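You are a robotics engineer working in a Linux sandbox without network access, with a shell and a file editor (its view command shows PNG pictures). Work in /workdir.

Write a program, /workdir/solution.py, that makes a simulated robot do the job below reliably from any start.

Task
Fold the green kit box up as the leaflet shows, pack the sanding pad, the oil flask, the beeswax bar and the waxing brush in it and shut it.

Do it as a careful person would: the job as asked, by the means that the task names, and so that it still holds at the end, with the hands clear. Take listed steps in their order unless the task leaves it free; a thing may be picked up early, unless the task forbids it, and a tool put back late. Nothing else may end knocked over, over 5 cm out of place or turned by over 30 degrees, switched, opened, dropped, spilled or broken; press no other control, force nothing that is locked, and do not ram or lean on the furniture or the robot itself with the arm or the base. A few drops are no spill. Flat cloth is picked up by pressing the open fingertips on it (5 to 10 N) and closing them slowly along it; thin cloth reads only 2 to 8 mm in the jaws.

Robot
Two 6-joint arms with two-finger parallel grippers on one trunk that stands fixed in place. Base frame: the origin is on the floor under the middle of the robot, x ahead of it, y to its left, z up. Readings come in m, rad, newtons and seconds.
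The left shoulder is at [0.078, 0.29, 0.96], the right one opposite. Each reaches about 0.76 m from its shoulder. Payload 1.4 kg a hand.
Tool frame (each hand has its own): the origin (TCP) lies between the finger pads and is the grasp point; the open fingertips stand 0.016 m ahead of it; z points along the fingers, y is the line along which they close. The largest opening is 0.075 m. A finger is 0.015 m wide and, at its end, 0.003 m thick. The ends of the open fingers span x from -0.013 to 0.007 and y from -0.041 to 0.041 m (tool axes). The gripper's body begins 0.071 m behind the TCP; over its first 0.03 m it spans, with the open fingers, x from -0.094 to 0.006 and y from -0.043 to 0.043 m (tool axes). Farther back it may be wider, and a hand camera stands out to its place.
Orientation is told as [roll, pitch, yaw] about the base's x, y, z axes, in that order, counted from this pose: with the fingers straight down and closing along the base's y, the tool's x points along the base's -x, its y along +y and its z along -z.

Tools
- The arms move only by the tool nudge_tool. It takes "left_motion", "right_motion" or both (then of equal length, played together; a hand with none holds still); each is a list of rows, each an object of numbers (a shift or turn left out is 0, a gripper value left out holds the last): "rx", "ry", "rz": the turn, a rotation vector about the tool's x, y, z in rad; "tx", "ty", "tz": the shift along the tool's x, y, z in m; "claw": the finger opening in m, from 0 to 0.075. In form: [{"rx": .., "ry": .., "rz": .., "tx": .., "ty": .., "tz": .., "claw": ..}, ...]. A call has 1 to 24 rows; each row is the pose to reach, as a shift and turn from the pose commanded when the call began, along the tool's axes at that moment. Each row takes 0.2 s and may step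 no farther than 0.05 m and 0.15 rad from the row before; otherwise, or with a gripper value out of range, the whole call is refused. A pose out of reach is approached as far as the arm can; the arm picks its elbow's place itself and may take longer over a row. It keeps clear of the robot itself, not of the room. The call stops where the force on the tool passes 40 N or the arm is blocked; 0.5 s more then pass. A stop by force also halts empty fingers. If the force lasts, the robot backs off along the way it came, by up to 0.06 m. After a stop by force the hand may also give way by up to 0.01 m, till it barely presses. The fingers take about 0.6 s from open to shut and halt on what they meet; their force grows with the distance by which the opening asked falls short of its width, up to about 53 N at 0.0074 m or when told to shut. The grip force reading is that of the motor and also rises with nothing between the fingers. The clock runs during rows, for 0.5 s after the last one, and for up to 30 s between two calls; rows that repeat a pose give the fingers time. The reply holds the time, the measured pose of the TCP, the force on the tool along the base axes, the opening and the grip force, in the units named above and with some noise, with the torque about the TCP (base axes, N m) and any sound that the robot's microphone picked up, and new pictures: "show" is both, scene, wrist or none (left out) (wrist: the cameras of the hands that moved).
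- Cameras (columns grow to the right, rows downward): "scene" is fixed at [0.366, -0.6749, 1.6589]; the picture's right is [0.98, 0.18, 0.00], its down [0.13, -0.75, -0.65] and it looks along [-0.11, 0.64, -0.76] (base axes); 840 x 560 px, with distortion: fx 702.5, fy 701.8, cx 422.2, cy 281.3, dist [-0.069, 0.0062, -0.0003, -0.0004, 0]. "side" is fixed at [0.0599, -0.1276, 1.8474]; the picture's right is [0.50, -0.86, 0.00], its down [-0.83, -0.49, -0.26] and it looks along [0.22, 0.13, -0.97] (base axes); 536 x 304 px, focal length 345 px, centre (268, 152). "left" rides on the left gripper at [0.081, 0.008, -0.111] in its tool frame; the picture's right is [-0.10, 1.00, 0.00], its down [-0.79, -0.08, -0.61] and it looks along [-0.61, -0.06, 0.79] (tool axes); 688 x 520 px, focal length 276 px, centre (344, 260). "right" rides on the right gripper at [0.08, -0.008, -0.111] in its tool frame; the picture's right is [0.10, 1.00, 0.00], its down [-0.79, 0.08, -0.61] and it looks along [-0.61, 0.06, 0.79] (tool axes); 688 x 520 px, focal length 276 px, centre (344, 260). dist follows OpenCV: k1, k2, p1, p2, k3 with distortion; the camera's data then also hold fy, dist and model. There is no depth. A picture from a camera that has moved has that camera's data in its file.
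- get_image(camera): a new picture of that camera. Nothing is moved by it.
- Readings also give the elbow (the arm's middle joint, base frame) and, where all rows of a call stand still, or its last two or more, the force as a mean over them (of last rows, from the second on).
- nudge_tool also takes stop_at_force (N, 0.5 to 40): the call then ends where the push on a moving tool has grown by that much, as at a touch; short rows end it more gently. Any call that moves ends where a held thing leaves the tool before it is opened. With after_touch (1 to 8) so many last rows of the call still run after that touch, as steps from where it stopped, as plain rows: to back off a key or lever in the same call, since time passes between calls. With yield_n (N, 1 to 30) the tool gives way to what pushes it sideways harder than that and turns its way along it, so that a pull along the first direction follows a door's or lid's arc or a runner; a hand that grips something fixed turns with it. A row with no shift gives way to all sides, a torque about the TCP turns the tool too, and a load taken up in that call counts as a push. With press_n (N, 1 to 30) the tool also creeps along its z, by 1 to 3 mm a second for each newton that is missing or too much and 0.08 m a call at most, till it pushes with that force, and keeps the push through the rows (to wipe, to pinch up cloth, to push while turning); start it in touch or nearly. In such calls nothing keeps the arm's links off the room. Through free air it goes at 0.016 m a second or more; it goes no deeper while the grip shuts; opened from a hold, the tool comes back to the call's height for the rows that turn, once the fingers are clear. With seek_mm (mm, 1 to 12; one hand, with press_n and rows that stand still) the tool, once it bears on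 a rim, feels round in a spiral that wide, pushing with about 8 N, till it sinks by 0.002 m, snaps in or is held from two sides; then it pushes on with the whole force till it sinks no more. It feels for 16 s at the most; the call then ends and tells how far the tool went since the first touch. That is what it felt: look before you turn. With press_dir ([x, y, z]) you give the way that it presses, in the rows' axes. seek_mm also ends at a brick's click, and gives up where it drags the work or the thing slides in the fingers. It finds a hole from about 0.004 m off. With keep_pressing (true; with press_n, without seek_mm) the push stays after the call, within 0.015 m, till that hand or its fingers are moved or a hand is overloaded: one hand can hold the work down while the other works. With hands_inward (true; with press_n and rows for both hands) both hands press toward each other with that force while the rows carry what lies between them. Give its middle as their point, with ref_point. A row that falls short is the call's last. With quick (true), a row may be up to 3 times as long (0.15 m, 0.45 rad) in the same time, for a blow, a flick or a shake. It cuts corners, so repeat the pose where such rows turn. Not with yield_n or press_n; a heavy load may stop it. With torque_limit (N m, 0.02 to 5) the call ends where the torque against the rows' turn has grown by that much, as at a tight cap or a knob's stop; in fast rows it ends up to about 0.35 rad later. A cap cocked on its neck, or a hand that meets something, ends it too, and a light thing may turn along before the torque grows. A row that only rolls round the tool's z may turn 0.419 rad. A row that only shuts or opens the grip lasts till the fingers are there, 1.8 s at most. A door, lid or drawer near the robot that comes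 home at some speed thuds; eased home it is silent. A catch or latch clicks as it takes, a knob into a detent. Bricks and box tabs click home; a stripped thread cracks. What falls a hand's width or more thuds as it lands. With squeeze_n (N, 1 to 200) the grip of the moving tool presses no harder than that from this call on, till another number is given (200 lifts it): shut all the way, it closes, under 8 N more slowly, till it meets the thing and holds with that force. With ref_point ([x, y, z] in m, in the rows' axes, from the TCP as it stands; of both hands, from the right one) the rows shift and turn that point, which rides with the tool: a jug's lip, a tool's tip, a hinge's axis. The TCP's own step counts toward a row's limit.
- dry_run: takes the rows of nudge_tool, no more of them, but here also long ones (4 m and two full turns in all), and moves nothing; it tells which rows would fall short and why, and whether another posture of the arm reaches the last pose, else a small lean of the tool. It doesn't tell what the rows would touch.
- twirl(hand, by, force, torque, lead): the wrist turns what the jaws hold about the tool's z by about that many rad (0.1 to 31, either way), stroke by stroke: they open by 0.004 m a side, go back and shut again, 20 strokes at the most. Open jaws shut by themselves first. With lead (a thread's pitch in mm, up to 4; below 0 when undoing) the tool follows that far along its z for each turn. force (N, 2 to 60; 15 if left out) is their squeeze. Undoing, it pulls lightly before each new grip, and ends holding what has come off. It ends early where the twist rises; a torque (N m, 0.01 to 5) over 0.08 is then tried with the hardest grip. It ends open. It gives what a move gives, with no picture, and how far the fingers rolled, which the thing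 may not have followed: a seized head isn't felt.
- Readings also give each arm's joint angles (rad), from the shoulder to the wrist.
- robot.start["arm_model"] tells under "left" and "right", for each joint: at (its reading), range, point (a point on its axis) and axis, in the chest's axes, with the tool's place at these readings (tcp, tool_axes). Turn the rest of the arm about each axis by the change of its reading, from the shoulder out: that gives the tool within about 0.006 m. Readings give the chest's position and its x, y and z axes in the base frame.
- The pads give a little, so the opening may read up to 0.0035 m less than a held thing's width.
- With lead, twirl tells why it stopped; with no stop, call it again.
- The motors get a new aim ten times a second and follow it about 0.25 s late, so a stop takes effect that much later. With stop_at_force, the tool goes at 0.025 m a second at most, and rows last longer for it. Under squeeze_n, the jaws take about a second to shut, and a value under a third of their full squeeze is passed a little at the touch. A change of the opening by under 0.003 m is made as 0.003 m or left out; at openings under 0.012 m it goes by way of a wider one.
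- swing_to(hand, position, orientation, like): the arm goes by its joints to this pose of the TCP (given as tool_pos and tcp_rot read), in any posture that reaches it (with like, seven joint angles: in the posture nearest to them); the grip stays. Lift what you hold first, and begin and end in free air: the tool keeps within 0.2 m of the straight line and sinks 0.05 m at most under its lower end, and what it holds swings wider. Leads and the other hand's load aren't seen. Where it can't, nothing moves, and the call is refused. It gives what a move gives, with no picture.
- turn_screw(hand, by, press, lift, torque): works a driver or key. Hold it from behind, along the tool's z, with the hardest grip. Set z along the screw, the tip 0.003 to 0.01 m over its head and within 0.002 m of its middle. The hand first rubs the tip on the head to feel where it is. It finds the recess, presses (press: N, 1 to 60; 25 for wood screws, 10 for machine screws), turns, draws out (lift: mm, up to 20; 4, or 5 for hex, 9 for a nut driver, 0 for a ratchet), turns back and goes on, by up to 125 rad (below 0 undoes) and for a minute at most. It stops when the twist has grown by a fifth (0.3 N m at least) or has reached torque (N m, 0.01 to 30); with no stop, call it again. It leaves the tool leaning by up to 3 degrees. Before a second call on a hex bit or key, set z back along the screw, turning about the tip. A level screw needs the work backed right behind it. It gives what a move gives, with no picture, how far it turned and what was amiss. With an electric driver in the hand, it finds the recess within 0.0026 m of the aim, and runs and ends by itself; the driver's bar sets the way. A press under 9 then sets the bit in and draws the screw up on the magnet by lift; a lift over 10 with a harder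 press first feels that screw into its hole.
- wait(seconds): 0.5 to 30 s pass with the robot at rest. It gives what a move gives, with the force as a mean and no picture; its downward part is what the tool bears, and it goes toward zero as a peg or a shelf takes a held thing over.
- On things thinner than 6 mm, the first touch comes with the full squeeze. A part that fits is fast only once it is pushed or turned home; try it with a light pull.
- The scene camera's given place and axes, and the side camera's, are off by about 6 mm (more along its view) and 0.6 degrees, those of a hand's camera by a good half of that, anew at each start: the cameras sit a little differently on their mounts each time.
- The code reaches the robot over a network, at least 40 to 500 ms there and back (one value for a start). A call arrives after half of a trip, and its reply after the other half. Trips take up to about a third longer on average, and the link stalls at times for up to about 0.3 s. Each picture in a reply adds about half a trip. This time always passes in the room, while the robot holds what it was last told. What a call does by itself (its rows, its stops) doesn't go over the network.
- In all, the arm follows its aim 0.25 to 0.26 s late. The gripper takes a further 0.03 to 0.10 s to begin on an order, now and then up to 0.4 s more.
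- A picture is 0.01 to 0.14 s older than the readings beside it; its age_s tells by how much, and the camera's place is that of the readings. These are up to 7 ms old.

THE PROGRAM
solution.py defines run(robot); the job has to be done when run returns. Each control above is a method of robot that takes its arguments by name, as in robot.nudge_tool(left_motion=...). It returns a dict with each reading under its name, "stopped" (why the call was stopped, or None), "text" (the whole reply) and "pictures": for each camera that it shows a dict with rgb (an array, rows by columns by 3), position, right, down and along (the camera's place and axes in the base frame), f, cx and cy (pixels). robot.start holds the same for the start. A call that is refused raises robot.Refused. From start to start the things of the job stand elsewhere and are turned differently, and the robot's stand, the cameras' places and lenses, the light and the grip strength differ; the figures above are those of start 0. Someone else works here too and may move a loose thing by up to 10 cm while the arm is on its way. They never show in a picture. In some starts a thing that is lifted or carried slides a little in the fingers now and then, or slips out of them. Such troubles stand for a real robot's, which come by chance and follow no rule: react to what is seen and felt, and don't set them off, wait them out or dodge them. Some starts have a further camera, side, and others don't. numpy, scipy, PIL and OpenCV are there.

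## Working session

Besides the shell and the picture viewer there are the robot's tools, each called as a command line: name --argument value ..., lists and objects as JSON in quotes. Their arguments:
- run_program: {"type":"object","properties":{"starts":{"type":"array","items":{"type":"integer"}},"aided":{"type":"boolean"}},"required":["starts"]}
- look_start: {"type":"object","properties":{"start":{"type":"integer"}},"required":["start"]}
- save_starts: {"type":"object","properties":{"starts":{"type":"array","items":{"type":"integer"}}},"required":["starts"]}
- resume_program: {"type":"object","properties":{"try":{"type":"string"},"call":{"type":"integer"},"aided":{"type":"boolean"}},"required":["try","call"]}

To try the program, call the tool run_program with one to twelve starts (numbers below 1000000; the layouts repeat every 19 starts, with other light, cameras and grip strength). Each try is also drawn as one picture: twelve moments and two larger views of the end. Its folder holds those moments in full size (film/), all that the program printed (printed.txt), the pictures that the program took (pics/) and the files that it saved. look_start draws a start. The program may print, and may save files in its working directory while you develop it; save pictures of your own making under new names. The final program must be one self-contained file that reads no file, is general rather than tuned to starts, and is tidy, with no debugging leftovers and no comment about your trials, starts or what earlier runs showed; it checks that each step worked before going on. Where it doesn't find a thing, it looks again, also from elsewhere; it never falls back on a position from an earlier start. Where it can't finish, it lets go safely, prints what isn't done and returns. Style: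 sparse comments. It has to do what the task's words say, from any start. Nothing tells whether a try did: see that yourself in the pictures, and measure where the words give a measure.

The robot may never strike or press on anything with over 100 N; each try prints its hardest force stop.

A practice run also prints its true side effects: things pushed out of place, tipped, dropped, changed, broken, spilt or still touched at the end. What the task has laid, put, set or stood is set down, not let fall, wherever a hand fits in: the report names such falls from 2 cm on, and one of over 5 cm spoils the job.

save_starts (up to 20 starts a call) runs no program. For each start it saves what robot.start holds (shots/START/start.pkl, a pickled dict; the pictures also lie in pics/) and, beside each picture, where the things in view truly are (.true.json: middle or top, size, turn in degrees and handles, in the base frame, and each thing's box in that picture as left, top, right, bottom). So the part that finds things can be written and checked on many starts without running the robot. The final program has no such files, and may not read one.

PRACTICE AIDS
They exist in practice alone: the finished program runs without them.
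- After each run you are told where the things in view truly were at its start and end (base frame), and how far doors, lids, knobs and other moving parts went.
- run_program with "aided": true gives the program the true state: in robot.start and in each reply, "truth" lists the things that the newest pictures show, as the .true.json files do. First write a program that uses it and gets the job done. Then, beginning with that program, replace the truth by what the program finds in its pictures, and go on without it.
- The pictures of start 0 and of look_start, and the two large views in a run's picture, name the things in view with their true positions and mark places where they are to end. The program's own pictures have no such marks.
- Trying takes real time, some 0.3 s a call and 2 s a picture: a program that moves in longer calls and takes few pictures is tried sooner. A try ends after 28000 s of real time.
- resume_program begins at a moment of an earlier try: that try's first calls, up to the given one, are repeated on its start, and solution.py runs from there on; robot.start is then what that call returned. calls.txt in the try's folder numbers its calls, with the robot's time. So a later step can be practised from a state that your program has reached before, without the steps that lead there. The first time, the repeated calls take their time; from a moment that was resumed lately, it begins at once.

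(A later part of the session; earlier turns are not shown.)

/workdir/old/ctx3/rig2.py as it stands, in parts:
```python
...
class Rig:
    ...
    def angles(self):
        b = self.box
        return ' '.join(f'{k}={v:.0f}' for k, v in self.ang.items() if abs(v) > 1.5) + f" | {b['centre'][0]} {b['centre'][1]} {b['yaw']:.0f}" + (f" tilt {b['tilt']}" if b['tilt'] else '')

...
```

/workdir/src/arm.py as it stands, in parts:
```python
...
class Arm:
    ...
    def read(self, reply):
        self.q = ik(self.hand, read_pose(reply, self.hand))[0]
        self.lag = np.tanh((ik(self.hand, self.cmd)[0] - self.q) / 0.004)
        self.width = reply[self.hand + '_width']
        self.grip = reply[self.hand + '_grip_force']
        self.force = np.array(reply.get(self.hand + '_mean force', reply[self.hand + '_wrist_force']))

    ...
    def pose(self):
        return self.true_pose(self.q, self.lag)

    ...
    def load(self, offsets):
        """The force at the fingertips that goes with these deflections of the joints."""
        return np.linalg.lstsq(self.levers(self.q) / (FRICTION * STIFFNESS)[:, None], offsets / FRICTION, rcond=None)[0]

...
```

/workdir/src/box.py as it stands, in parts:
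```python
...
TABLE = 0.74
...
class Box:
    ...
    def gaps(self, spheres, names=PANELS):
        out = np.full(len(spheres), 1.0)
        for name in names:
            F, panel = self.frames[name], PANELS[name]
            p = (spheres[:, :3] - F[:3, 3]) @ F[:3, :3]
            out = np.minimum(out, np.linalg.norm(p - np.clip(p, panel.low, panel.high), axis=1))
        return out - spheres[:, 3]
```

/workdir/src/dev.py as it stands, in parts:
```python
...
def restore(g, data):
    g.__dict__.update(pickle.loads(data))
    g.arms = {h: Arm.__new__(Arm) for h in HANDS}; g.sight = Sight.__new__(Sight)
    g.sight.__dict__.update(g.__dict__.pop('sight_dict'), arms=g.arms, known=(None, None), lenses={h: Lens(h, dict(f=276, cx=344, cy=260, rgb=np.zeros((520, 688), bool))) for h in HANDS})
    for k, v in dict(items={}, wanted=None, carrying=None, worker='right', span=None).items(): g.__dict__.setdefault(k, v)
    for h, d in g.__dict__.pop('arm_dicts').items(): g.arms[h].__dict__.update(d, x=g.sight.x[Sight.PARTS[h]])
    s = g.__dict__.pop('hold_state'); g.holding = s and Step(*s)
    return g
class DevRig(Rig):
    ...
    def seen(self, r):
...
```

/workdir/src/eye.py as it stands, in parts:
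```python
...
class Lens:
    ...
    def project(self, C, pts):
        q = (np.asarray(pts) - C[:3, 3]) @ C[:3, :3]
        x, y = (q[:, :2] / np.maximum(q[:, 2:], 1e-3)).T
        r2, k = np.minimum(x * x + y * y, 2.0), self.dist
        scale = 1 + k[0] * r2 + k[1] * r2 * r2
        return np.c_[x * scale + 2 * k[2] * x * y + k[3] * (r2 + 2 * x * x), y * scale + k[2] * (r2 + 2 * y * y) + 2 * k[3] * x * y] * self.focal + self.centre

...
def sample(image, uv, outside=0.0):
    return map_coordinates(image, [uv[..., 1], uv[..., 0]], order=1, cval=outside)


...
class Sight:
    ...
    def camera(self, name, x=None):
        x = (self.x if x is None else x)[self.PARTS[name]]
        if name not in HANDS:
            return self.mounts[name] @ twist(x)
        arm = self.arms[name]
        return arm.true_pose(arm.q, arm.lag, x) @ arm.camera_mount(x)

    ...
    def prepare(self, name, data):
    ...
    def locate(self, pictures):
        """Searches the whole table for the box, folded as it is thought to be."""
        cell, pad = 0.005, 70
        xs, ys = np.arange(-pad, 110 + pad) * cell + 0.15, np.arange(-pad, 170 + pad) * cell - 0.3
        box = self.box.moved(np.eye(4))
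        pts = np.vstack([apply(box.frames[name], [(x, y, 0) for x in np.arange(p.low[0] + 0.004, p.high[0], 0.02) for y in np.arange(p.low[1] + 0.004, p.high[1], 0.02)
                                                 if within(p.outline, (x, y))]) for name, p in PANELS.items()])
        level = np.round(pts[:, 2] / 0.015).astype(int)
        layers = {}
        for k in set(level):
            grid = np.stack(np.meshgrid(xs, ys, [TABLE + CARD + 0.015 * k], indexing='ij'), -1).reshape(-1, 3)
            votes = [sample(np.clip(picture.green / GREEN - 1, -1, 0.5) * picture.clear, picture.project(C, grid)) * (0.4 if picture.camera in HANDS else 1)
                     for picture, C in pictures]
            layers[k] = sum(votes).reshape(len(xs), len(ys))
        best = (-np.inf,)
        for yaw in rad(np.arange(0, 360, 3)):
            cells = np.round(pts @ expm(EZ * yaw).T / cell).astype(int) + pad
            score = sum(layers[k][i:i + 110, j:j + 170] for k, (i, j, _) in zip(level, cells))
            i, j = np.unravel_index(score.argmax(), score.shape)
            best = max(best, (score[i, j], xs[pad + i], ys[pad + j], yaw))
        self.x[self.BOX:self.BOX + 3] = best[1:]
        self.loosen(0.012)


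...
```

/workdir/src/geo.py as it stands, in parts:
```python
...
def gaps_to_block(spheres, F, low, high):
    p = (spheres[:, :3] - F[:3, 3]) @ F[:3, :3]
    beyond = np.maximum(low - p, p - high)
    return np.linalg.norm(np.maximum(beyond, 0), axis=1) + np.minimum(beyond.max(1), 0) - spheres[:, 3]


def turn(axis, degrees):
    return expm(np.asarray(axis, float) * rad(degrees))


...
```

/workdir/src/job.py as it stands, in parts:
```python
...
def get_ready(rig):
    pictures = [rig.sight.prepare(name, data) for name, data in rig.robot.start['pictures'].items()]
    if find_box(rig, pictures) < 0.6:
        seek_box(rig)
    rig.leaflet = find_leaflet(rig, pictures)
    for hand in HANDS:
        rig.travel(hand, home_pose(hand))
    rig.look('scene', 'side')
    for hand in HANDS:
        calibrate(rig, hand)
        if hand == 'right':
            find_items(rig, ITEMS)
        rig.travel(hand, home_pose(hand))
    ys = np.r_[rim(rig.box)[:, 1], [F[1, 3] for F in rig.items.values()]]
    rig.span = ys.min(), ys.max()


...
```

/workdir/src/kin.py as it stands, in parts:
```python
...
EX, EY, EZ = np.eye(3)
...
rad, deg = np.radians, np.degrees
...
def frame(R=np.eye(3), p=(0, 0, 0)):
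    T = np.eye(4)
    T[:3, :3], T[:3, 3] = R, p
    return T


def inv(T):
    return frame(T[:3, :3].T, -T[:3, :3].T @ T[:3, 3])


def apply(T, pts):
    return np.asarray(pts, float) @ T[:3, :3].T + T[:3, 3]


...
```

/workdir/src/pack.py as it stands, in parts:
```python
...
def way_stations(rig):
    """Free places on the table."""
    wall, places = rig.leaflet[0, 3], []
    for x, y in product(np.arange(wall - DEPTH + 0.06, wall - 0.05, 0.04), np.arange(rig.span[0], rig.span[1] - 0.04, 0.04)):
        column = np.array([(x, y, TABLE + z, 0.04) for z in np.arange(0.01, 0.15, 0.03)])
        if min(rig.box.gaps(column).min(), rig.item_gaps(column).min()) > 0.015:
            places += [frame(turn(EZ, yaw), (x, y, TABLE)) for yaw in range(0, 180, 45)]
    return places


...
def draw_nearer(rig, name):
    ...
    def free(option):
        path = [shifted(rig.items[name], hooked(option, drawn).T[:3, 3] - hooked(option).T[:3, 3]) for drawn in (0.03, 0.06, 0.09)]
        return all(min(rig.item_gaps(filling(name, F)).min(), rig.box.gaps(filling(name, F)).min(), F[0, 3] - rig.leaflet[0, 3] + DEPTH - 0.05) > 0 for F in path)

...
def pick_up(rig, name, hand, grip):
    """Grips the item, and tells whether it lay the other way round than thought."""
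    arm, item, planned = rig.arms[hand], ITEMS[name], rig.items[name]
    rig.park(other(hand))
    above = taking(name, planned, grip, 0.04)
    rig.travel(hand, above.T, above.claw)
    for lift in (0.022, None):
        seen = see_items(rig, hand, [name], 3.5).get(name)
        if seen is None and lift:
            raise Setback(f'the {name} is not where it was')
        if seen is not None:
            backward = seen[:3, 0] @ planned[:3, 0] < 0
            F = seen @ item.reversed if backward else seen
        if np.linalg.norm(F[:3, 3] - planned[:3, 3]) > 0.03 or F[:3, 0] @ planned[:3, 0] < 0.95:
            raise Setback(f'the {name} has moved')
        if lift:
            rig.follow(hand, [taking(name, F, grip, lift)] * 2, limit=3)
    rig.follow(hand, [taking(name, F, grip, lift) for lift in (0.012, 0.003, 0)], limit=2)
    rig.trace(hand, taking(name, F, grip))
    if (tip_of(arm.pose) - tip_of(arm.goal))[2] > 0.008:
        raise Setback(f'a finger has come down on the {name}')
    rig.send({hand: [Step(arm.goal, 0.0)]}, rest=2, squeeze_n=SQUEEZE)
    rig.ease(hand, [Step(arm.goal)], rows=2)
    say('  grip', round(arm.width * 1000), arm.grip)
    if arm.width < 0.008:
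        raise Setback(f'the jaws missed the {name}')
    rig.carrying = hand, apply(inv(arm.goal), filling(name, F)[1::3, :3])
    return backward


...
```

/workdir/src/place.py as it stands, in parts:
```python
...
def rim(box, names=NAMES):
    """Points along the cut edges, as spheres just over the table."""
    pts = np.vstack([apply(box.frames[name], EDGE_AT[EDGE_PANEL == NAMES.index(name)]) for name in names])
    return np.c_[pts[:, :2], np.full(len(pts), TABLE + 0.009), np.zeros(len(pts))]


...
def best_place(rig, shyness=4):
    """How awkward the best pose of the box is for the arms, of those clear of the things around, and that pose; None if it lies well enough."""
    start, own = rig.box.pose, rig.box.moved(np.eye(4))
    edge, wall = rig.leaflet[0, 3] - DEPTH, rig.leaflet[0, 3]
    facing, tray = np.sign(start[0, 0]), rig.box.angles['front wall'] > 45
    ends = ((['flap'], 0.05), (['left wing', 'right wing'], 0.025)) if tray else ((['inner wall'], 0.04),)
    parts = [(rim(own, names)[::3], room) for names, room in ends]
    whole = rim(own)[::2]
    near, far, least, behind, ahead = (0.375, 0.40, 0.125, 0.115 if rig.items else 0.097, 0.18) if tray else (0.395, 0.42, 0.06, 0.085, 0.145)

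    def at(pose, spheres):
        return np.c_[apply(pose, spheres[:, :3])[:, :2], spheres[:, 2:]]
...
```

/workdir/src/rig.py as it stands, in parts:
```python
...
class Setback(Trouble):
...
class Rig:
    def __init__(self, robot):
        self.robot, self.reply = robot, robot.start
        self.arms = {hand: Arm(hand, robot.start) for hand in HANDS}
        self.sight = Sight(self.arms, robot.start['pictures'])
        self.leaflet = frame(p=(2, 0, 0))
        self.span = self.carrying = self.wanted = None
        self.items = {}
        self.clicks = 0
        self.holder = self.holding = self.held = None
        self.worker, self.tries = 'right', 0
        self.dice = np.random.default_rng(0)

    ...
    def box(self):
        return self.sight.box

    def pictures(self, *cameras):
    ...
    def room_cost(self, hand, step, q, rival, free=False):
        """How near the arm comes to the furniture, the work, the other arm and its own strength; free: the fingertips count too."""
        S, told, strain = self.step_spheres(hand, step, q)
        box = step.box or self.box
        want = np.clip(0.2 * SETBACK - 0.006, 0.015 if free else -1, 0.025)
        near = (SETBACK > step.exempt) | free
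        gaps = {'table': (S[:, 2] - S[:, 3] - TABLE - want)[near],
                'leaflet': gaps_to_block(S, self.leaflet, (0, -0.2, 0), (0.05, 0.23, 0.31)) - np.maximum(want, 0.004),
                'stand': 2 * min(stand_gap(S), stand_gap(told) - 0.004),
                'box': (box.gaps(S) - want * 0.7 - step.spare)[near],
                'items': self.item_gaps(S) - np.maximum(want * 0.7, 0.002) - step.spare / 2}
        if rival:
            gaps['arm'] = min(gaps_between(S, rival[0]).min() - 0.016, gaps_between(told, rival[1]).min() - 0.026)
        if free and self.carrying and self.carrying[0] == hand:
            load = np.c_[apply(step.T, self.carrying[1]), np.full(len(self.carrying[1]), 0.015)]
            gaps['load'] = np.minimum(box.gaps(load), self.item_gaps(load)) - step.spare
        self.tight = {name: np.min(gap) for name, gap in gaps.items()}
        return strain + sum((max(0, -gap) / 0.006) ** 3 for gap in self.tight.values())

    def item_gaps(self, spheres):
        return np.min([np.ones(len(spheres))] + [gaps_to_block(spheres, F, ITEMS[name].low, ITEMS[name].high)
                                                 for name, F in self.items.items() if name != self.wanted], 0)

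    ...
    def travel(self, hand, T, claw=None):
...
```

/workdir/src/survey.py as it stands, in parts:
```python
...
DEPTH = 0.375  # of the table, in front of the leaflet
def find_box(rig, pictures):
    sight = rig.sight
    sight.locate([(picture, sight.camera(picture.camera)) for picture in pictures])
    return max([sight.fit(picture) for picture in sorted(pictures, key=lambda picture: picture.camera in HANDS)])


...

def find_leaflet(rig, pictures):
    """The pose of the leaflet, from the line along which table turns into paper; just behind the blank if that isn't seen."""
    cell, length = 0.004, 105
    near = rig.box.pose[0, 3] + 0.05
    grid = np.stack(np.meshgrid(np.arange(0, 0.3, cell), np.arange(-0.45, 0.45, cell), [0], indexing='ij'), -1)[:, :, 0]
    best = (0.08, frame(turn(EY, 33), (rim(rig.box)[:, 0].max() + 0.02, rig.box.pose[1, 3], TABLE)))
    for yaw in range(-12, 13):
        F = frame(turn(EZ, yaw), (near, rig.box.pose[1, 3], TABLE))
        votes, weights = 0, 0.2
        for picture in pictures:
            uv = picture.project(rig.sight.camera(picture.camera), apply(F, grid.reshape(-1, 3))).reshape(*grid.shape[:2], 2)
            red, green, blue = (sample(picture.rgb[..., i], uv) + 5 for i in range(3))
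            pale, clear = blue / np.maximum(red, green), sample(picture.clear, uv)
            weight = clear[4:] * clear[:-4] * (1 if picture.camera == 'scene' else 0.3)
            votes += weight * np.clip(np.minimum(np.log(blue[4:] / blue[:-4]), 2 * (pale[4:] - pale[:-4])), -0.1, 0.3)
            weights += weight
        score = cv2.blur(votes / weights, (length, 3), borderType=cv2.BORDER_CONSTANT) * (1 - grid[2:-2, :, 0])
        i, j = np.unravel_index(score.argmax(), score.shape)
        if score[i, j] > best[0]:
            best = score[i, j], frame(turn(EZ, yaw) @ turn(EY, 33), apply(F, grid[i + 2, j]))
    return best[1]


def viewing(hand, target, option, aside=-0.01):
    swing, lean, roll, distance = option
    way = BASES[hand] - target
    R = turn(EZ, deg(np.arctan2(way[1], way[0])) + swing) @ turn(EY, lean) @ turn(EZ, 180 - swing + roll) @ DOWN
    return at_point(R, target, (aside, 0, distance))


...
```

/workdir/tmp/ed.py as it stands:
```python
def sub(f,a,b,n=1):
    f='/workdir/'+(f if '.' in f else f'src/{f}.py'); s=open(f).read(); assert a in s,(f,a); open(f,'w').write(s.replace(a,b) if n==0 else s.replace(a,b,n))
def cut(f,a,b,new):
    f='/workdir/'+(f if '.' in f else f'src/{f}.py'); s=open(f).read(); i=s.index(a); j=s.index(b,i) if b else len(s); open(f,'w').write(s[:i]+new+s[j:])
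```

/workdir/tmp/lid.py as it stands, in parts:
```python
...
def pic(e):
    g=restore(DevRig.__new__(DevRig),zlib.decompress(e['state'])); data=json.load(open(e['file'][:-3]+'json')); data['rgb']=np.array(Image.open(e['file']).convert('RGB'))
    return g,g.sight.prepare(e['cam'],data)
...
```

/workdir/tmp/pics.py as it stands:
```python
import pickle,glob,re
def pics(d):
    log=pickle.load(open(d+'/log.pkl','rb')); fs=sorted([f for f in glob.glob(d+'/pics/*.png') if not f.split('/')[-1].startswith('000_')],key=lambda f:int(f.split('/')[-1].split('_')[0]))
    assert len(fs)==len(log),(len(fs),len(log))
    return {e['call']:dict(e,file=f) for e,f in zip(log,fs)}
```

View /workdir/tmp/a.png

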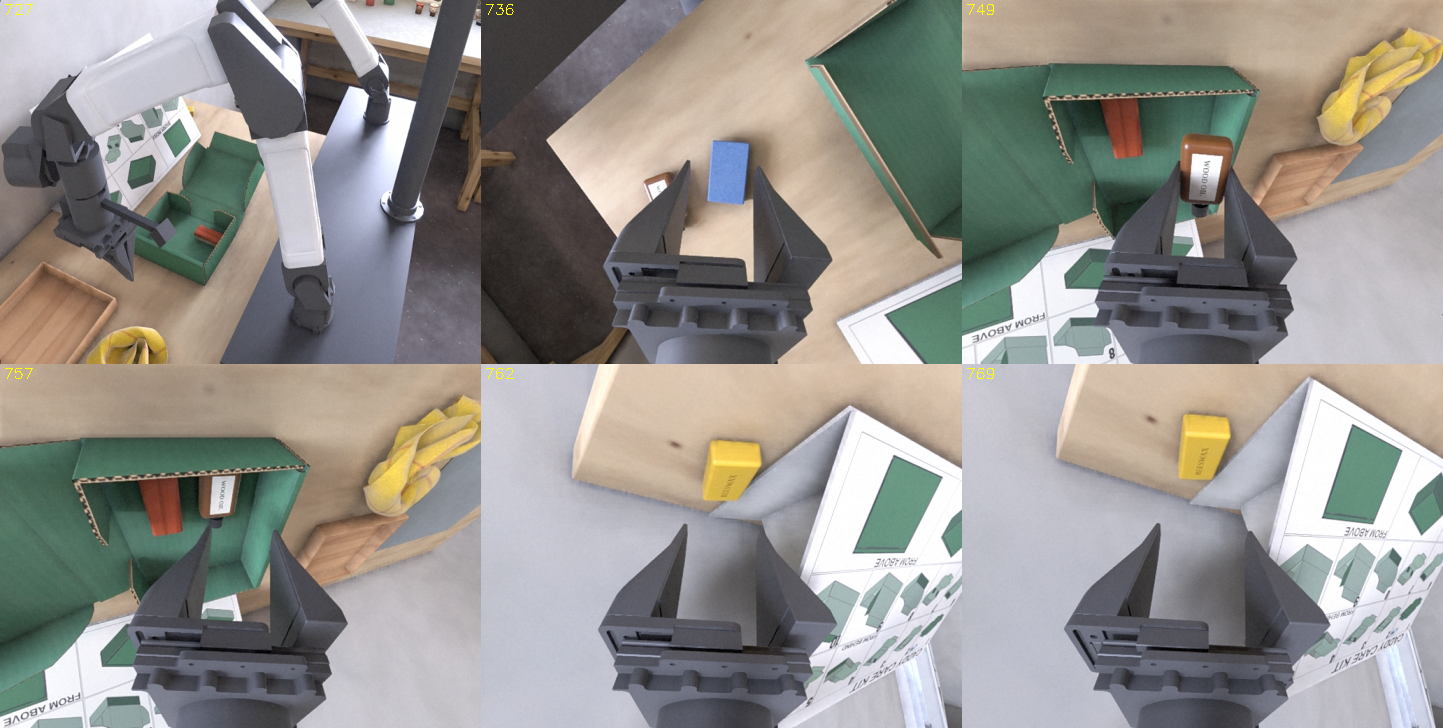

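```bash
cd /workdir && export OMP_NUM_THREADS=1 OPENBLAS_NUM_THREADS=1; cat > tmp/lw.py <<'E'
exec(open('/workdir/tmp/lid.py').read().split('def test')[0])
FACE = np.array(list(product([0], np.linspace(-0.2, 0.2, 33), np.linspace(0.005, 0.3, 24))))
def face_in(picture, poses):
    pts = np.einsum('nij,mj->nmi', poses[:, :3, :3], FACE) + poses[:, None, :3, 3]
    uv = picture.project(picture.pose, pts.reshape(-1, 3)).reshape(len(poses), -1, 2)
    return np.clip(sample(picture.green, uv), -0.1, 0.15), sample(picture.clear, uv)
def likeness(print_, picture, poses):
    b, w = face_in(picture, poses); a = print_[0]; w = w * print_[1]
    a, b = (x - (x * w).sum(1, keepdims=True) / (w.sum(1, keepdims=True) + 1e-9) for x in (a, b))
    return (a * b * w).sum(1) / np.sqrt(((a * a * w).sum(1) + 0.03) * ((b * b * w).sum(1) + 0.03)), w.sum(1)
def moved(L, x, y, yaw): return frame(turn(EZ, yaw) @ L[:3, :3], L[:3, 3] + (x, y, 0))
def search(pr, p, L):
    for size, n in ((0.12, 13), (0.02, 5), (0.008, 5)):
        s = np.linspace(-size, size, n)
        poses = np.array([moved(L, x, y, 250 * t) for x, y, t in product(s, s, s)])
        k, w = likeness(pr, p, poses); L = poses[k.argmax()]
    return L, k.max(), w[k.argmax()]
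run=sys.argv[1]; P=pics('/workdir/runs/'+run); cs=sorted(P)
L=pic(P[cs[30]])[0].leaflet
first=[pic(P[c])[1] for c in cs[:2] if P[c]['cam'] in ('scene','side')]
v,w=zip(*(face_in(p,L[None]) for p in first)); v=np.array(v);w=np.array(w)*np.array([1,.3])[:len(v),None,None]
pr=((v*w).sum(0)/(w.sum(0)+1e-9), np.minimum(1,w.sum(0)*3)); print([p.camera for p in first],pr[1].sum())
cv2.imwrite('/workdir/tmp/t_'+run+'.png',cv2.resize(np.uint8((pr[0].reshape(33,24).T[::-1,::-1]+.1)*1000*(pr[1].reshape(33,24).T[::-1,::-1]>0.5)),None,fx=8,fy=8,interpolation=0))
for c in cs:
    if not int(sys.argv[2])<=c<=int(sys.argv[3]): continue
    g,p=pic(P[c]); k,w=likeness(pr,p,L[None]); t=time.time()
    if w[0]<30: continue
    N,k2,w2=search(pr,p,L); tr=g.things['leaflet']
    print(c,p.camera[:2],f'{k[0]:.2f} {w[0]:.0f} -> {k2:.2f} {w2:.0f}',(apply(N,(0.009,0.003,0.165))[:2]*1000).round(),round(deg(np.arctan2(N[1,1],N[0,1]))-90),'true',tr['centre'][:2],tr['yaw']+90,f'{time.time()-t:.1f}s')
E
python3 tmp/lw.py 052_start78 680 771 & python3 tmp/lw.py 052_start86 630 720 > tmp/o2.txt; wait; cat tmp/o2.txt
```

```text
['scene', 'side'] 713.4000000000002
682 ri 0.79 342 -> 0.80 339 [647.  18.] -2 true [0.647, 0.025] -2.0 1.6s
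684 ri 0.42 116 -> 0.53 91 [683.  39.] 6 true [0.647, 0.025] -2.0 1.2s
687 ri 0.63 275 -> 0.75 273 [653.  21.] -3 true [0.647, 0.025] -2.0 1.3s
688 ri 0.66 272 -> 0.76 262 [657.  30.] -4 true [0.647, 0.025] -2.0 1.9s
692 ri 0.64 130 -> 0.75 116 [637.  28.] -1 true [0.647, 0.025] -2.0 1.2s
694 ri 0.53 157 -> 0.58 165 [667.  33.] -6 true [0.647, 0.025] -2.0 1.3s
697 ri 0.46 121 -> 0.63 114 [626.  52.] -30 true [0.647, 0.025] -2.0 1.8s
705 ri 0.55 245 -> 0.66 259 [667.   4.] -4 true [0.647, 0.025] -2.0 1.7s
713 ri 0.41 223 -> 0.61 39 [727. 159.] 6 true [0.647, 0.025] -2.0 1.4s
726 ri 0.75 33 -> 0.77 33 [651.  16.] -8 true [0.647, 0.025] -2.0 1.7s
728 si 0.65 709 -> 0.94 713 [637.  22.] -2 true [0.647, 0.025] -2.0 1.6s
738 ri 0.07 76 -> 0.59 70 [571. 103.] -4 true [0.647, 0.025] -2.0 2.2s
741 ri 0.30 64 -> 0.66 69 [641.  55.] -31 true [0.647, 0.025] -2.0 1.4s
749 ri 0.55 102 -> 0.68 93 [706. -13.] -12 true [0.647, 0.025] -2.0 1.4s
757 ri 0.43 83 -> 0.66 73 [735. -50.] -28 true [0.647, 0.025] -2.0 0.9s
759 ri 0.16 403 -> 0.61 389 [575.  59.] 28 true [0.594, -0.027] 18.0 1.3s
762 ri 0.25 406 -> 0.62 401 [576.   9.] 20 true [0.597, -0.025] 18.0 1.2s
769 ri 0.11 455 -> 0.66 457 [578.  43.] 24 true [0.594, -0.02] 18.0 1.3s
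771 ri 0.03 125 -> 0.28 91 [611.  77.] 28 true [0.554, 0.111] 10.0 1.0s
['scene', 'side'] 775.8483151674271
637 ri 0.61 187 -> 0.70 188 [771. -35.] 5 true [0.738, -0.017] 1.0 1.4s
651 ri 0.87 225 -> 0.87 223 [750. -17.] 0 true [0.738, -0.017] 1.0 1.5s
659 ri 0.84 165 -> 0.86 168 [761. -27.] 4 true [0.738, -0.017] 1.0 1.5s
668 ri -0.08 47 -> 0.80 101 [694. -51.] 19 true [0.683, -0.057] 19.0 1.5s
670 ri -0.01 33 -> 0.81 85 [677. -53.] 23 true [0.683, -0.057] 19.0 1.0s
680 ri 0.55 258 -> 0.80 141 [665. -49.] 26 true [0.683, -0.057] 19.0 1.3s
683 ri 0.53 239 -> 0.81 120 [671. -39.] 26 true [0.683, -0.057] 19.0 1.0s
691 ri 0.20 351 -> 0.77 186 [ 813. -141.] -36 true [0.683, -0.057] 19.0 1.4s
699 ri 0.38 331 -> 0.47 313 [680. -27.] 31 true [0.683, -0.057] 19.0 1.5s
702 ri 0.25 42 -> 0.89 83 [717. -49.] 17 true [0.683, -0.057] 19.0 0.9s
705 ri 0.20 37 -> 0.87 75 [695. -49.] 30 true [0.683, -0.057] 19.0 1.1s
713 ri -0.24 232 -> 0.84 341 [706. -67.] 18 true [0.683, -0.057] 19.0 1.7s
```

```bash
cd /workdir && export OMP_NUM_THREADS=1 OPENBLAS_NUM_THREADS=1; cat > tmp/lw2.py <<'E'
exec(open('/workdir/tmp/lid.py').read().split('def test')[0])
def leaflet_lines(pictures, origin, yaws):
    cell, length, found = 0.004, 105, []
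    grid = np.stack(np.meshgrid(np.arange(0, 0.3, cell), np.arange(-0.45, 0.45, cell), [0], indexing='ij'), -1)[:, :, 0]
    for yaw in yaws:
        F = frame(turn(EZ, yaw), (*origin, TABLE))
        votes, weights = 0, 0.2
        for picture in pictures:
            uv = picture.project(picture.pose, apply(F, grid.reshape(-1, 3))).reshape(*grid.shape[:2], 2)
            red, green, blue = (sample(picture.rgb[..., i], uv) + 5 for i in range(3))
            pale, clear = blue / np.maximum(red, green), sample(picture.clear, uv)
            weight = clear[4:] * clear[:-4] * (1 if picture.camera == 'scene' else WH)
            votes += weight * (np.clip(np.minimum(np.log(blue[4:] / blue[:-4]), 2 * (pale[4:] - pale[:-4])), -0.1, 0.3) - 0.05)
            weights += weight
        score = cv2.blur(votes / weights, (length, 3), borderType=cv2.BORDER_CONSTANT) * (1 - grid[2:-2, :, 0])
        found.append((score, apply(F, grid[2:-2].reshape(-1, 3)), yaw))
    return found
WH=0.6
def track(g, ps, L):
    found = leaflet_lines(ps, L[:2, 3] - (0.14, 0), range(-30, 31, 2))
    y0 = deg(np.arctan2(-L[0, 1], L[1, 1])); best = (-1,); stay = -1
    for score, at, yaw in found:
        d = np.linalg.norm(at - L[:3, 3], axis=1); s = score.ravel() - 0.1 * d - (d > 0.16)
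        best = max(best, (s.max(), *at[s.argmax()][:2], yaw))
        if abs(yaw - y0) < 3: stay = max(stay, s[d < 0.015].max())
    return best, stay
if __name__=='__main__':
  for run in sys.argv[3:]:
    P=pics('/workdir/runs/'+run); cs=sorted(P); L=pic(P[cs[30]])[0].leaflet
    lo,hi=int(sys.argv[1]),int(sys.argv[2])
    if not hi: lo,hi=[int(glob.glob(f'/workdir/runs/{run}/ck_{m}_*')[0].split('_')[-1][:-4]) for m in ('folded','packed')]
    n=0
    for c in cs:
        if not lo<=c<=hi: continue
        g,p=pic(P[c]); t=time.time(); best,stay=track(g,[p],L); tr=g.things['leaflet']; n+=1
        T=frame(turn(EZ,tr['yaw']+90),tr['centre']); tb=apply(T,(-0.0965,0,0))
        if best[0]-stay>0.012: print(run[-7:],c,p.camera[:2],f'stay {stay:.3f} best {best[0]:.3f}',(np.array(best[1:3])*1000).round(),best[3],'true',(tb[:2]*1000).round(),tr['yaw']+90,f'{time.time()-t:.1f}s')
    print(run,n)
E
python3 tmp/lw2.py 680 771 052_start78 & python3 tmp/lw2.py 630 720 052_start86 > tmp/o2.txt; wait; cat tmp/o2.txt; python3 tmp/lw2.py 0 0 052_start76 052_start79 052_start81 052_start94 > tmp/o2.txt & python3 tmp/lw2.py 0 0 052_start77 052_start83 052_start88 052_start90; wait; cat tmp/o2.txt
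```

```text
start78 713 ri stay -0.005 best 0.020 [588.   2.] -6 true [551.  28.] -2.0 0.3s
start78 757 ri stay 0.002 best 0.015 [566.  43.] -8 true [551.  28.] -2.0 0.2s
start78 759 ri stay -0.022 best 0.135 [614.  47.] -18 true [502. -57.] 18.0 0.3s
start78 762 ri stay -0.005 best 0.131 [599.  56.] -14 true [505. -55.] 18.0 0.3s
start78 769 ri stay -0.026 best 0.092 [599. -12.] -18 true [502. -50.] 18.0 0.3s
052_start78 26
start86 662 ri stay -0.000 best 0.015 [ 587. -126.] 26 true [ 595. -102.] 20.0 0.3s
start86 668 ri stay 0.009 best 0.031 [ 593. -100.] 22 true [592. -88.] 19.0 0.2s
start86 670 ri stay 0.009 best 0.027 [592. -85.] 20 true [592. -88.] 19.0 0.2s
start86 678 ri stay -0.000 best 0.017 [ 643. -173.] 8 true [592. -88.] 19.0 0.1s
start86 680 ri stay 0.010 best 0.036 [590. -93.] 22 true [592. -88.] 19.0 0.2s
start86 683 ri stay 0.009 best 0.035 [ 627. -156.] 12 true [592. -88.] 19.0 0.2s
start86 691 ri stay -0.019 best 0.005 [587. -88.] 24 true [592. -88.] 19.0 0.2s
start86 699 ri stay -0.025 best 0.080 [594. -80.] 20 true [592. -88.] 19.0 0.2s
start86 702 ri stay 0.008 best 0.044 [594. -80.] 20 true [592. -88.] 19.0 0.1s
start86 705 ri stay 0.008 best 0.023 [587. -43.] 18 true [592. -88.] 19.0 0.2s
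start86 713 ri stay -0.022 best 0.103 [ 607. -116.] 22 true [592. -88.] 19.0 0.4s
052_start86 17
start77 572 ri stay -0.008 best 0.005 [670. -23.] -30 true [595.  20.] 0.0 0.6s
052_start77 29
start83 608 ri stay 0.119 best 0.162 [580.  66.] 0 true [594.  68.] 0.0 0.5s
start83 610 ri stay 0.034 best 0.063 [572.  66.] 2 true [594.  68.] 0.0 0.5s
start83 626 le stay 0.087 best 0.102 [580.  30.] 0 true [594.  68.] 0.0 0.3s
start83 679 le stay 0.010 best 0.026 [605. -90.] 10 true [594.  68.] 0.0 0.3s
start83 695 si stay 0.035 best 0.145 [572.  66.] 0 true [594.  68.] 0.0 0.2s
start83 718 le stay 0.042 best 0.062 [578.  27.] 8 true [594.  68.] 0.0 0.3s
start83 726 le stay 0.020 best 0.042 [597.  87.] -8 true [594.  68.] 0.0 0.4s
start83 753 le stay -0.011 best 0.010 [666.  89.] -8 true [594.  68.] 0.0 0.3s
052_start83 33
start88 619 sc stay 0.125 best 0.157 [575.  49.] -2 true [592.  61.] -2.0 0.4s
start88 665 ri stay 0.005 best 0.022 [650.  95.] -26 true [592.  61.] -2.0 0.2s
start88 667 ri stay 0.001 best 0.120 [699. 169.] -26 true [592.  61.] -2.0 0.2s
start88 670 ri stay 0.008 best 0.125 [693. 174.] -24 true [592.  61.] -2.0 0.2s
start88 688 ri stay -0.003 best 0.013 [677.  43.] -30 true [592.  61.] -2.0 0.2s
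start88 691 ri stay -0.013 best 0.001 [687.   5.] -30 true [592.  61.] -2.0 0.2s
052_start88 31
start90 637 ri stay 0.023 best 0.043 [598.  63.] -6 true [599.  38.] 1.0 0.3s
start90 679 ri stay 0.002 best 0.023 [630.  48.] 2 true [599.  38.] 1.0 0.3s
052_start90 25
start76 647 ri stay 0.022 best 0.036 [542.  27.] 14 true [540. 117.] 0.0 0.6s
start76 669 le stay 0.018 best 0.046 [529. -27.] 22 true [540. 117.] 0.0 0.4s
start76 684 ri stay 0.002 best 0.031 [569. 168.] -10 true [548. 119.] 1.0 0.4s
start76 705 ri stay 0.025 best 0.048 [555. 157.] -6 true [548. 119.] 1.0 0.7s
052_start76 20Traceback (most recent call last):
  File "/workdir/tmp/lw2.py", line 35, in <module>
    g,p=pic(P[c]); t=time.time(); best,stay=track(g,[p],L); tr=g.things['leaflet']; n+=1
                                                               ~~~~~~~~^^^^^^^^^^^
KeyError: 'leaflet'
```

```bash
cd /workdir && export OMP_NUM_THREADS=1 OPENBLAS_NUM_THREADS=1; sed -i 's|votes += weight \* (np.clip(np.minimum(np.log(blue\[4:\] / blue\[:-4\]), 2 \* (pale\[4:\] - pale\[:-4\])), -0.1, 0.3) - 0.05)|wood = (red > green)[:-4]; votes += weight * (wood * np.clip(np.minimum(np.log(blue[4:] / blue[:-4]), 2 * (pale[4:] - pale[:-4])), -0.1, 0.3) - 0.03)|; s|tr=g.things\[.leaflet.\]; n+=1|tr=g.things.get("leaflet",dict(yaw=0,centre=[0,0,0])); n+=1|; s|stay>0.012|stay>0.015|' tmp/lw2.py
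python3 tmp/lw2.py 680 771 052_start78 & python3 tmp/lw2.py 630 720 052_start86 > tmp/o2.txt; wait; cat tmp/o2.txt; python3 tmp/lw2.py 0 0 052_start76 052_start79 052_start81 052_start94 > tmp/o2.txt & python3 tmp/lw2.py 0 0 052_start77 052_start83 052_start88 052_start90; wait; cat tmp/o2.txt
```

```text
start78 705 ri stay 0.017 best 0.035 [544.  30.] -10 true [551.  28.] -2.0 0.3s
start78 759 ri stay -0.013 best 0.065 [496. -55.] 16 true [502. -57.] 18.0 0.3s
start78 762 ri stay -0.008 best 0.056 [493. -49.] 18 true [505. -55.] 18.0 0.2s
start78 769 ri stay -0.015 best 0.073 [490. -50.] 18 true [502. -50.] 18.0 0.2s
052_start78 26
start86 662 ri stay -0.000 best 0.018 [ 590. -134.] 26 true [ 595. -102.] 20.0 0.2s
start86 668 ri stay 0.010 best 0.035 [ 593. -100.] 22 true [592. -88.] 19.0 0.3s
start86 670 ri stay 0.010 best 0.030 [592. -85.] 20 true [592. -88.] 19.0 0.2s
start86 678 ri stay -0.000 best 0.020 [ 645. -173.] 6 true [592. -88.] 19.0 0.3s
start86 680 ri stay 0.012 best 0.040 [590. -93.] 22 true [592. -88.] 19.0 0.3s
start86 683 ri stay 0.011 best 0.039 [ 627. -156.] 12 true [592. -88.] 19.0 0.3s
start86 691 ri stay 0.001 best 0.025 [590. -84.] 22 true [592. -88.] 19.0 0.3s
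start86 699 ri stay -0.013 best 0.089 [594. -80.] 20 true [592. -88.] 19.0 0.3s
start86 702 ri stay 0.010 best 0.048 [594. -80.] 20 true [592. -88.] 19.0 0.3s
start86 705 ri stay 0.010 best 0.026 [587. -43.] 18 true [592. -88.] 19.0 0.2s
start86 713 ri stay -0.019 best 0.053 [ 607. -116.] 22 true [592. -88.] 19.0 0.3s
052_start86 17
052_start77 29
start83 608 ri stay 0.132 best 0.176 [580.  66.] 0 true [594.  68.] 0.0 0.4s
start83 610 ri stay 0.040 best 0.070 [572.  66.] 2 true [594.  68.] 0.0 0.6s
start83 626 le stay 0.093 best 0.109 [580.  50.] 0 true [594.  68.] 0.0 0.4s
start83 695 si stay 0.056 best 0.159 [572.  66.] 0 true [594.  68.] 0.0 0.3s
start83 718 le stay 0.028 best 0.043 [571.  54.] 10 true [594.  68.] 0.0 0.2s
052_start83 33
start88 619 sc stay 0.140 best 0.172 [575.  49.] -2 true [592.  61.] -2.0 0.4s
052_start88 31
052_start90 25
start76 647 ri stay 0.024 best 0.040 [542.  27.] 14 true [540. 117.] 0.0 0.5s
start76 661 le stay 0.020 best 0.036 [538. -21.] 18 true [540. 117.] 0.0 0.5s
start76 684 ri stay 0.006 best 0.034 [569. 168.] -10 true [548. 119.] 1.0 0.4s
052_start76 20
052_start79 24
052_start81 30
start94 662 ri stay -0.011 best 0.006 [ 554. -146.] 30 true [548.  20.] 0.0 0.2s
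052_start94 20
```

```bash
cd /workdir && export OMP_NUM_THREADS=1 OPENBLAS_NUM_THREADS=1; mkdir -p old/ctx19 && cp src/*.py old/ctx19/ && python3 - <<'E'
import sys; sys.path.insert(0,'tmp')
from ed import *
cut('survey','def find_leaflet(','def viewing(','''def find_leaflet(rig, pictures, leeway=0.16):
    """Seeks the line along which table turns into paper, round where the leaflet is thought to be. True if it stands elsewhere."""
    cell, length, was = 0.004, 105, rig.leaflet
    grid = np.stack(np.meshgrid(np.arange(-0.14, 0.2, cell), np.arange(-0.45, 0.45, cell), [0], indexing='ij'), -1)[:, :, 0]
    best, unmoved = (0.0, was), 0.0
    for yaw in np.arange(-30, 31, 1.5):
        pts = apply(frame(turn(EZ, yaw), was[:3, 3]), grid.reshape(-1, 3)).reshape(grid.shape)
        votes, weights = 0, 0.2
        for picture in pictures:
            uv = picture.project(rig.sight.camera(picture.camera), pts.reshape(-1, 3)).reshape(*grid.shape[:2], 2)
            red, green, blue = (sample(picture.rgb[..., i], uv) + 5 for i in range(3))
            pale, clear = blue / np.maximum(red, green), sample(picture.clear, uv)
            step = np.clip(np.minimum(np.log(blue[4:] / blue[:-4]), 2 * (pale[4:] - pale[:-4])), -0.1, 0.3) * (red > green)[:-4]
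            weight = clear[4:] * clear[:-4] * (1 if picture.camera == 'scene' else 0.4)
            votes, weights = votes + weight * (step - 0.03), weights + weight
        away, R = np.linalg.norm(grid[2:-2], axis=2), turn(EZ, yaw) @ turn(EY, 33)
        score = cv2.blur(votes / weights, (length, 3), borderType=cv2.BORDER_CONSTANT) * (0.86 - grid[2:-2, :, 0]) - 0.015 * away / leeway - (away > leeway)
        i, j = np.unravel_index(score.argmax(), score.shape)
        best = max(best, (score[i, j], frame(R, pts[i + 2, j])), key=lambda pair: pair[0])
        if rig.span and R[:, 1] @ was[:3, 1] > 0.997:
            unmoved = max(unmoved, score[away < 0.03].max())
    if best[0] > unmoved + 0.02:
        rig.leaflet = best[1]
    return rig.leaflet is not was


''')
sub('job',"    rig.leaflet = find_leaflet(rig, pictures)\n","""    rig.leaflet = frame(turn(EY, 33), (rim(rig.box)[:, 0].max() + 0.02, rig.box.pose[1, 3], TABLE))
    find_leaflet(rig, pictures, 0.5)
    rig.edge = rig.leaflet[0, 3] - DEPTH
""")
sub('rig',"self.span = self.carrying = self.wanted = None","self.edge = self.span = self.carrying = self.wanted = None")
sub('place',"edge, wall = rig.leaflet[0, 3] - DEPTH, rig.leaflet[0, 3]","edge, wall = rig.edge, rig.leaflet[0, 3]")
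sub('pack',"""    wall, places = rig.leaflet[0, 3], []
    for x, y in product(np.arange(wall - DEPTH + 0.06, wall - 0.05, 0.04),""","""    places = []
    for x, y in product(np.arange(rig.edge + 0.06, rig.leaflet[0, 3] - 0.05, 0.04),""")
sub('pack',"if min(rig.box.gaps(column).min(), rig.item_gaps(column).min()) > 0.015:","if min(gaps(column).min() for gaps in (rig.box.gaps, rig.item_gaps, rig.leaflet_gaps)) > 0.015:")
sub('pack',"F[0, 3] - rig.leaflet[0, 3] + DEPTH - 0.05","F[0, 3] - rig.edge - 0.05")
sub('pack',"""    rig.travel(hand, above.T, above.claw)
    for lift in (0.022, None):""","""    rig.travel(hand, above.T, above.claw)
    if find_leaflet(rig, rig.pictures(hand, 'scene', 'side')):
        raise Setback('the leaflet has moved')
    for lift in (0.022, None):""")
sub('rig',"'leaflet': gaps_to_block(S, self.leaflet, (0, -0.2, 0), (0.05, 0.23, 0.31)) -","'leaflet': self.leaflet_gaps(S) -")
sub('rig',"    def item_gaps(self, spheres):","""    def leaflet_gaps(self, spheres):
        return gaps_to_block(spheres, self.leaflet, (0, -0.2, 0), (0.05, 0.23, 0.31))

    def item_gaps(self, spheres):""")
sub('eye',"        for yaw in rad(np.arange(0, 360, 3)):\n","        for yaw in self.x[self.BOX + 2] + rad(np.arange(-60, 61, 3) if max(box.angles.values()) > 9 else np.arange(0, 360, 3)):\n")
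sub('dev',"    for h, d in g.__dict__.pop('arm_dicts')","    g.__dict__.setdefault('edge', g.leaflet[0, 3] - DEPTH)\n    for h, d in g.__dict__.pop('arm_dicts')")
E
grep -n "58\]\|BOX + 2\]" src/*.py | cut -c1-140; ls shots | tr '\n' ' '; cat > tmp/lw3.py <<'E'
exec(open('/workdir/tmp/lid.py').read().split('def test')[0])
for n in sys.argv[1:]:
    class R: start=pickle.load(open(f'/workdir/shots/{n}/start.pkl','rb')); Refused=Exception
    g=DevRig(R); P=[g.sight.prepare(c,d) for c,d in R.start['pictures'].items()]
    find_box(g,P); g.leaflet = frame(turn(EY, 33), (rim(g.box)[:, 0].max() + 0.02, g.box.pose[1, 3], TABLE)); w=g.leaflet
    t=time.time(); ok=find_leaflet(g,P,0.5); t=time.time()-t
    for p in glob.glob(f'/workdir/shots/{n}/pics/*.true.json'):
        d=json.load(open(p)); g.seen(dict(text='',truth=d if isinstance(d,list) else d['things']))
    tr=g.things['leaflet']; L=g.leaflet
    print(n,ok,len(P),(apply(inv(L),tr['centre'])*1000).round(),round(deg(np.arctan2(L[1,1],L[0,1]))-90-tr['yaw']-90,1),((L-w)[:2,3]*1000).round(),f'{t:.1f}s')
E
python3 tmp/lw3.py $(ls shots | sort -n | awk 'NR%2') > tmp/o2.txt & python3 tmp/lw3.py $(ls shots | sort -n | awk 'NR%2==0'); wait; cat tmp/o2.txt
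```

```text
src/dev.py:74:        return ' '.join(f'{short(k)}={v:.0f}' for k, v in b.angles.items() if abs(v) > 1.5) + f" | {b.pose[0, 3]:.3f} {b.pose[
src/dev.py:101:        return ('' if self.sight.tipped else f'pose {(b.pose[:2, 3] - B[:2, 3]) * 1000} {deg(wrap(self.sight.x[58] - np.arcta
src/eye.py:359:        for yaw in self.x[self.BOX + 2] + rad(np.arange(-60, 61, 3) if max(box.angles.values()) > 9 else np.arange(0, 360, 3)
0 1 10 11 12 13 14 15 16 17 18 2 3 4 5 6 7 8 9 Traceback (most recent call last):
  File "/workdir/tmp/lw3.py", line 9, in <module>
    tr=g.things['leaflet']; L=g.leaflet
       ~~~~~~~~^^^^^^^^^^^
KeyError: 'leaflet'
Traceback (most recent call last):
  File "/workdir/tmp/lw3.py", line 9, in <module>
    tr=g.things['leaflet']; L=g.leaflet
       ~~~~~~~~^^^^^^^^^^^
KeyError: 'leaflet'
```

```bash
cd /workdir && export OMP_NUM_THREADS=1 OPENBLAS_NUM_THREADS=1; ls shots/0 shots/0/pics; sed -i "s|tr=g.things\['leaflet'\]; L=g.leaflet|tr=g.things.get('leaflet') or dict(centre=(0,0,0),yaw=0); L=g.leaflet; old=fresh(n).leaflet if os.path.exists(f'/workdir/tmp/fresh_{n}.pkl') else L; print(((L-old)[:2,3]*1000).round(),end=' ')|" tmp/lw3.py; python3 tmp/lw3.py $(ls shots | sort -n | awk 'NR%2') > tmp/o2.txt & python3 tmp/lw3.py $(ls shots | sort -n | awk 'NR%2==0'); wait; cat tmp/o2.txt
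```

```text
shots/0:
pics
start.pkl

shots/0/pics:
000_left.json
000_left.png
000_left.true.json
000_right.json
000_right.png
000_right.true.json
000_scene.json
000_scene.png
000_scene.true.json
000_side.json
000_side.png
000_side.true.json
[-1.  0.] 1 True 4 [-101.  -18. -948.] -90.0 [-12. -54.] 1.8s
[-1.  0.] 3 True 4 [-178.  -12. -998.] -90.0 [ 72. -86.] 2.0s
[1. 3.] 5 True 4 [ -89. -146. -940.] -91.5 [ -4. -10.] 2.3s
[ 1. 11.] 7 True 4 [ -88. -123. -939.] -91.5 [  6. -74.] 2.0s
[2. 6.] 9 True 4 [ -63.   29. -923.] -90.0 [-12. -78.] 2.2s
[-2.  0.] 11 True 4 [-140.  -20. -973.] -90.0 [ -12. -122.] 1.5s
[-1.  0.] 13 True 4 [ -93. -119. -943.] -90.0 [   8. -126.] 1.9s
[-0.  3.] 15 True 4 [-143.   28. -975.] -90.0 [ 24. -98.] 1.9s
[-2.  5.] 17 True 4 [-173.   22. -994.] -87.0 [ 46. -32.] 1.5s
[1. 0.] 0 True 4 [ -46. -123. -913.] -90.0 [  0. -62.] 1.3s
[0. 1.] 2 True 4 [ -51.  -50. -916.] -93.0 [ -14. -121.] 1.7s
[1. 1.] 4 True 4 [-126.  -70. -964.] -88.5 [  -9. -106.] 1.6s
[-2.  4.] 6 True 4 [-139.  -56. -973.] -90.0 [   4. -146.] 2.0s
[-0.  0.] 8 True 4 [ -59. -122. -920.] -90.0 [   4. -126.] 1.9s
[0. 2.] 10 True 4 [-141.   38. -974.] -88.5 [   3. -130.] 2.0s
[-1.  0.] 12 True 4 [ -87.  -75. -939.] -91.5 [  2. -86.] 1.9s
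[ 0. -0.] 14 True 4 [ -97.  -16. -945.] -88.5 [  43. -101.] 1.2s
[-1. -1.] 16 True 4 [ -93.  -26. -943.] -90.0 [ 60. -70.] 1.9s
[0. 4.] 18 True 4 [ -60.  -13. -921.] -90.0 [ -20. -122.] 1.3s
```

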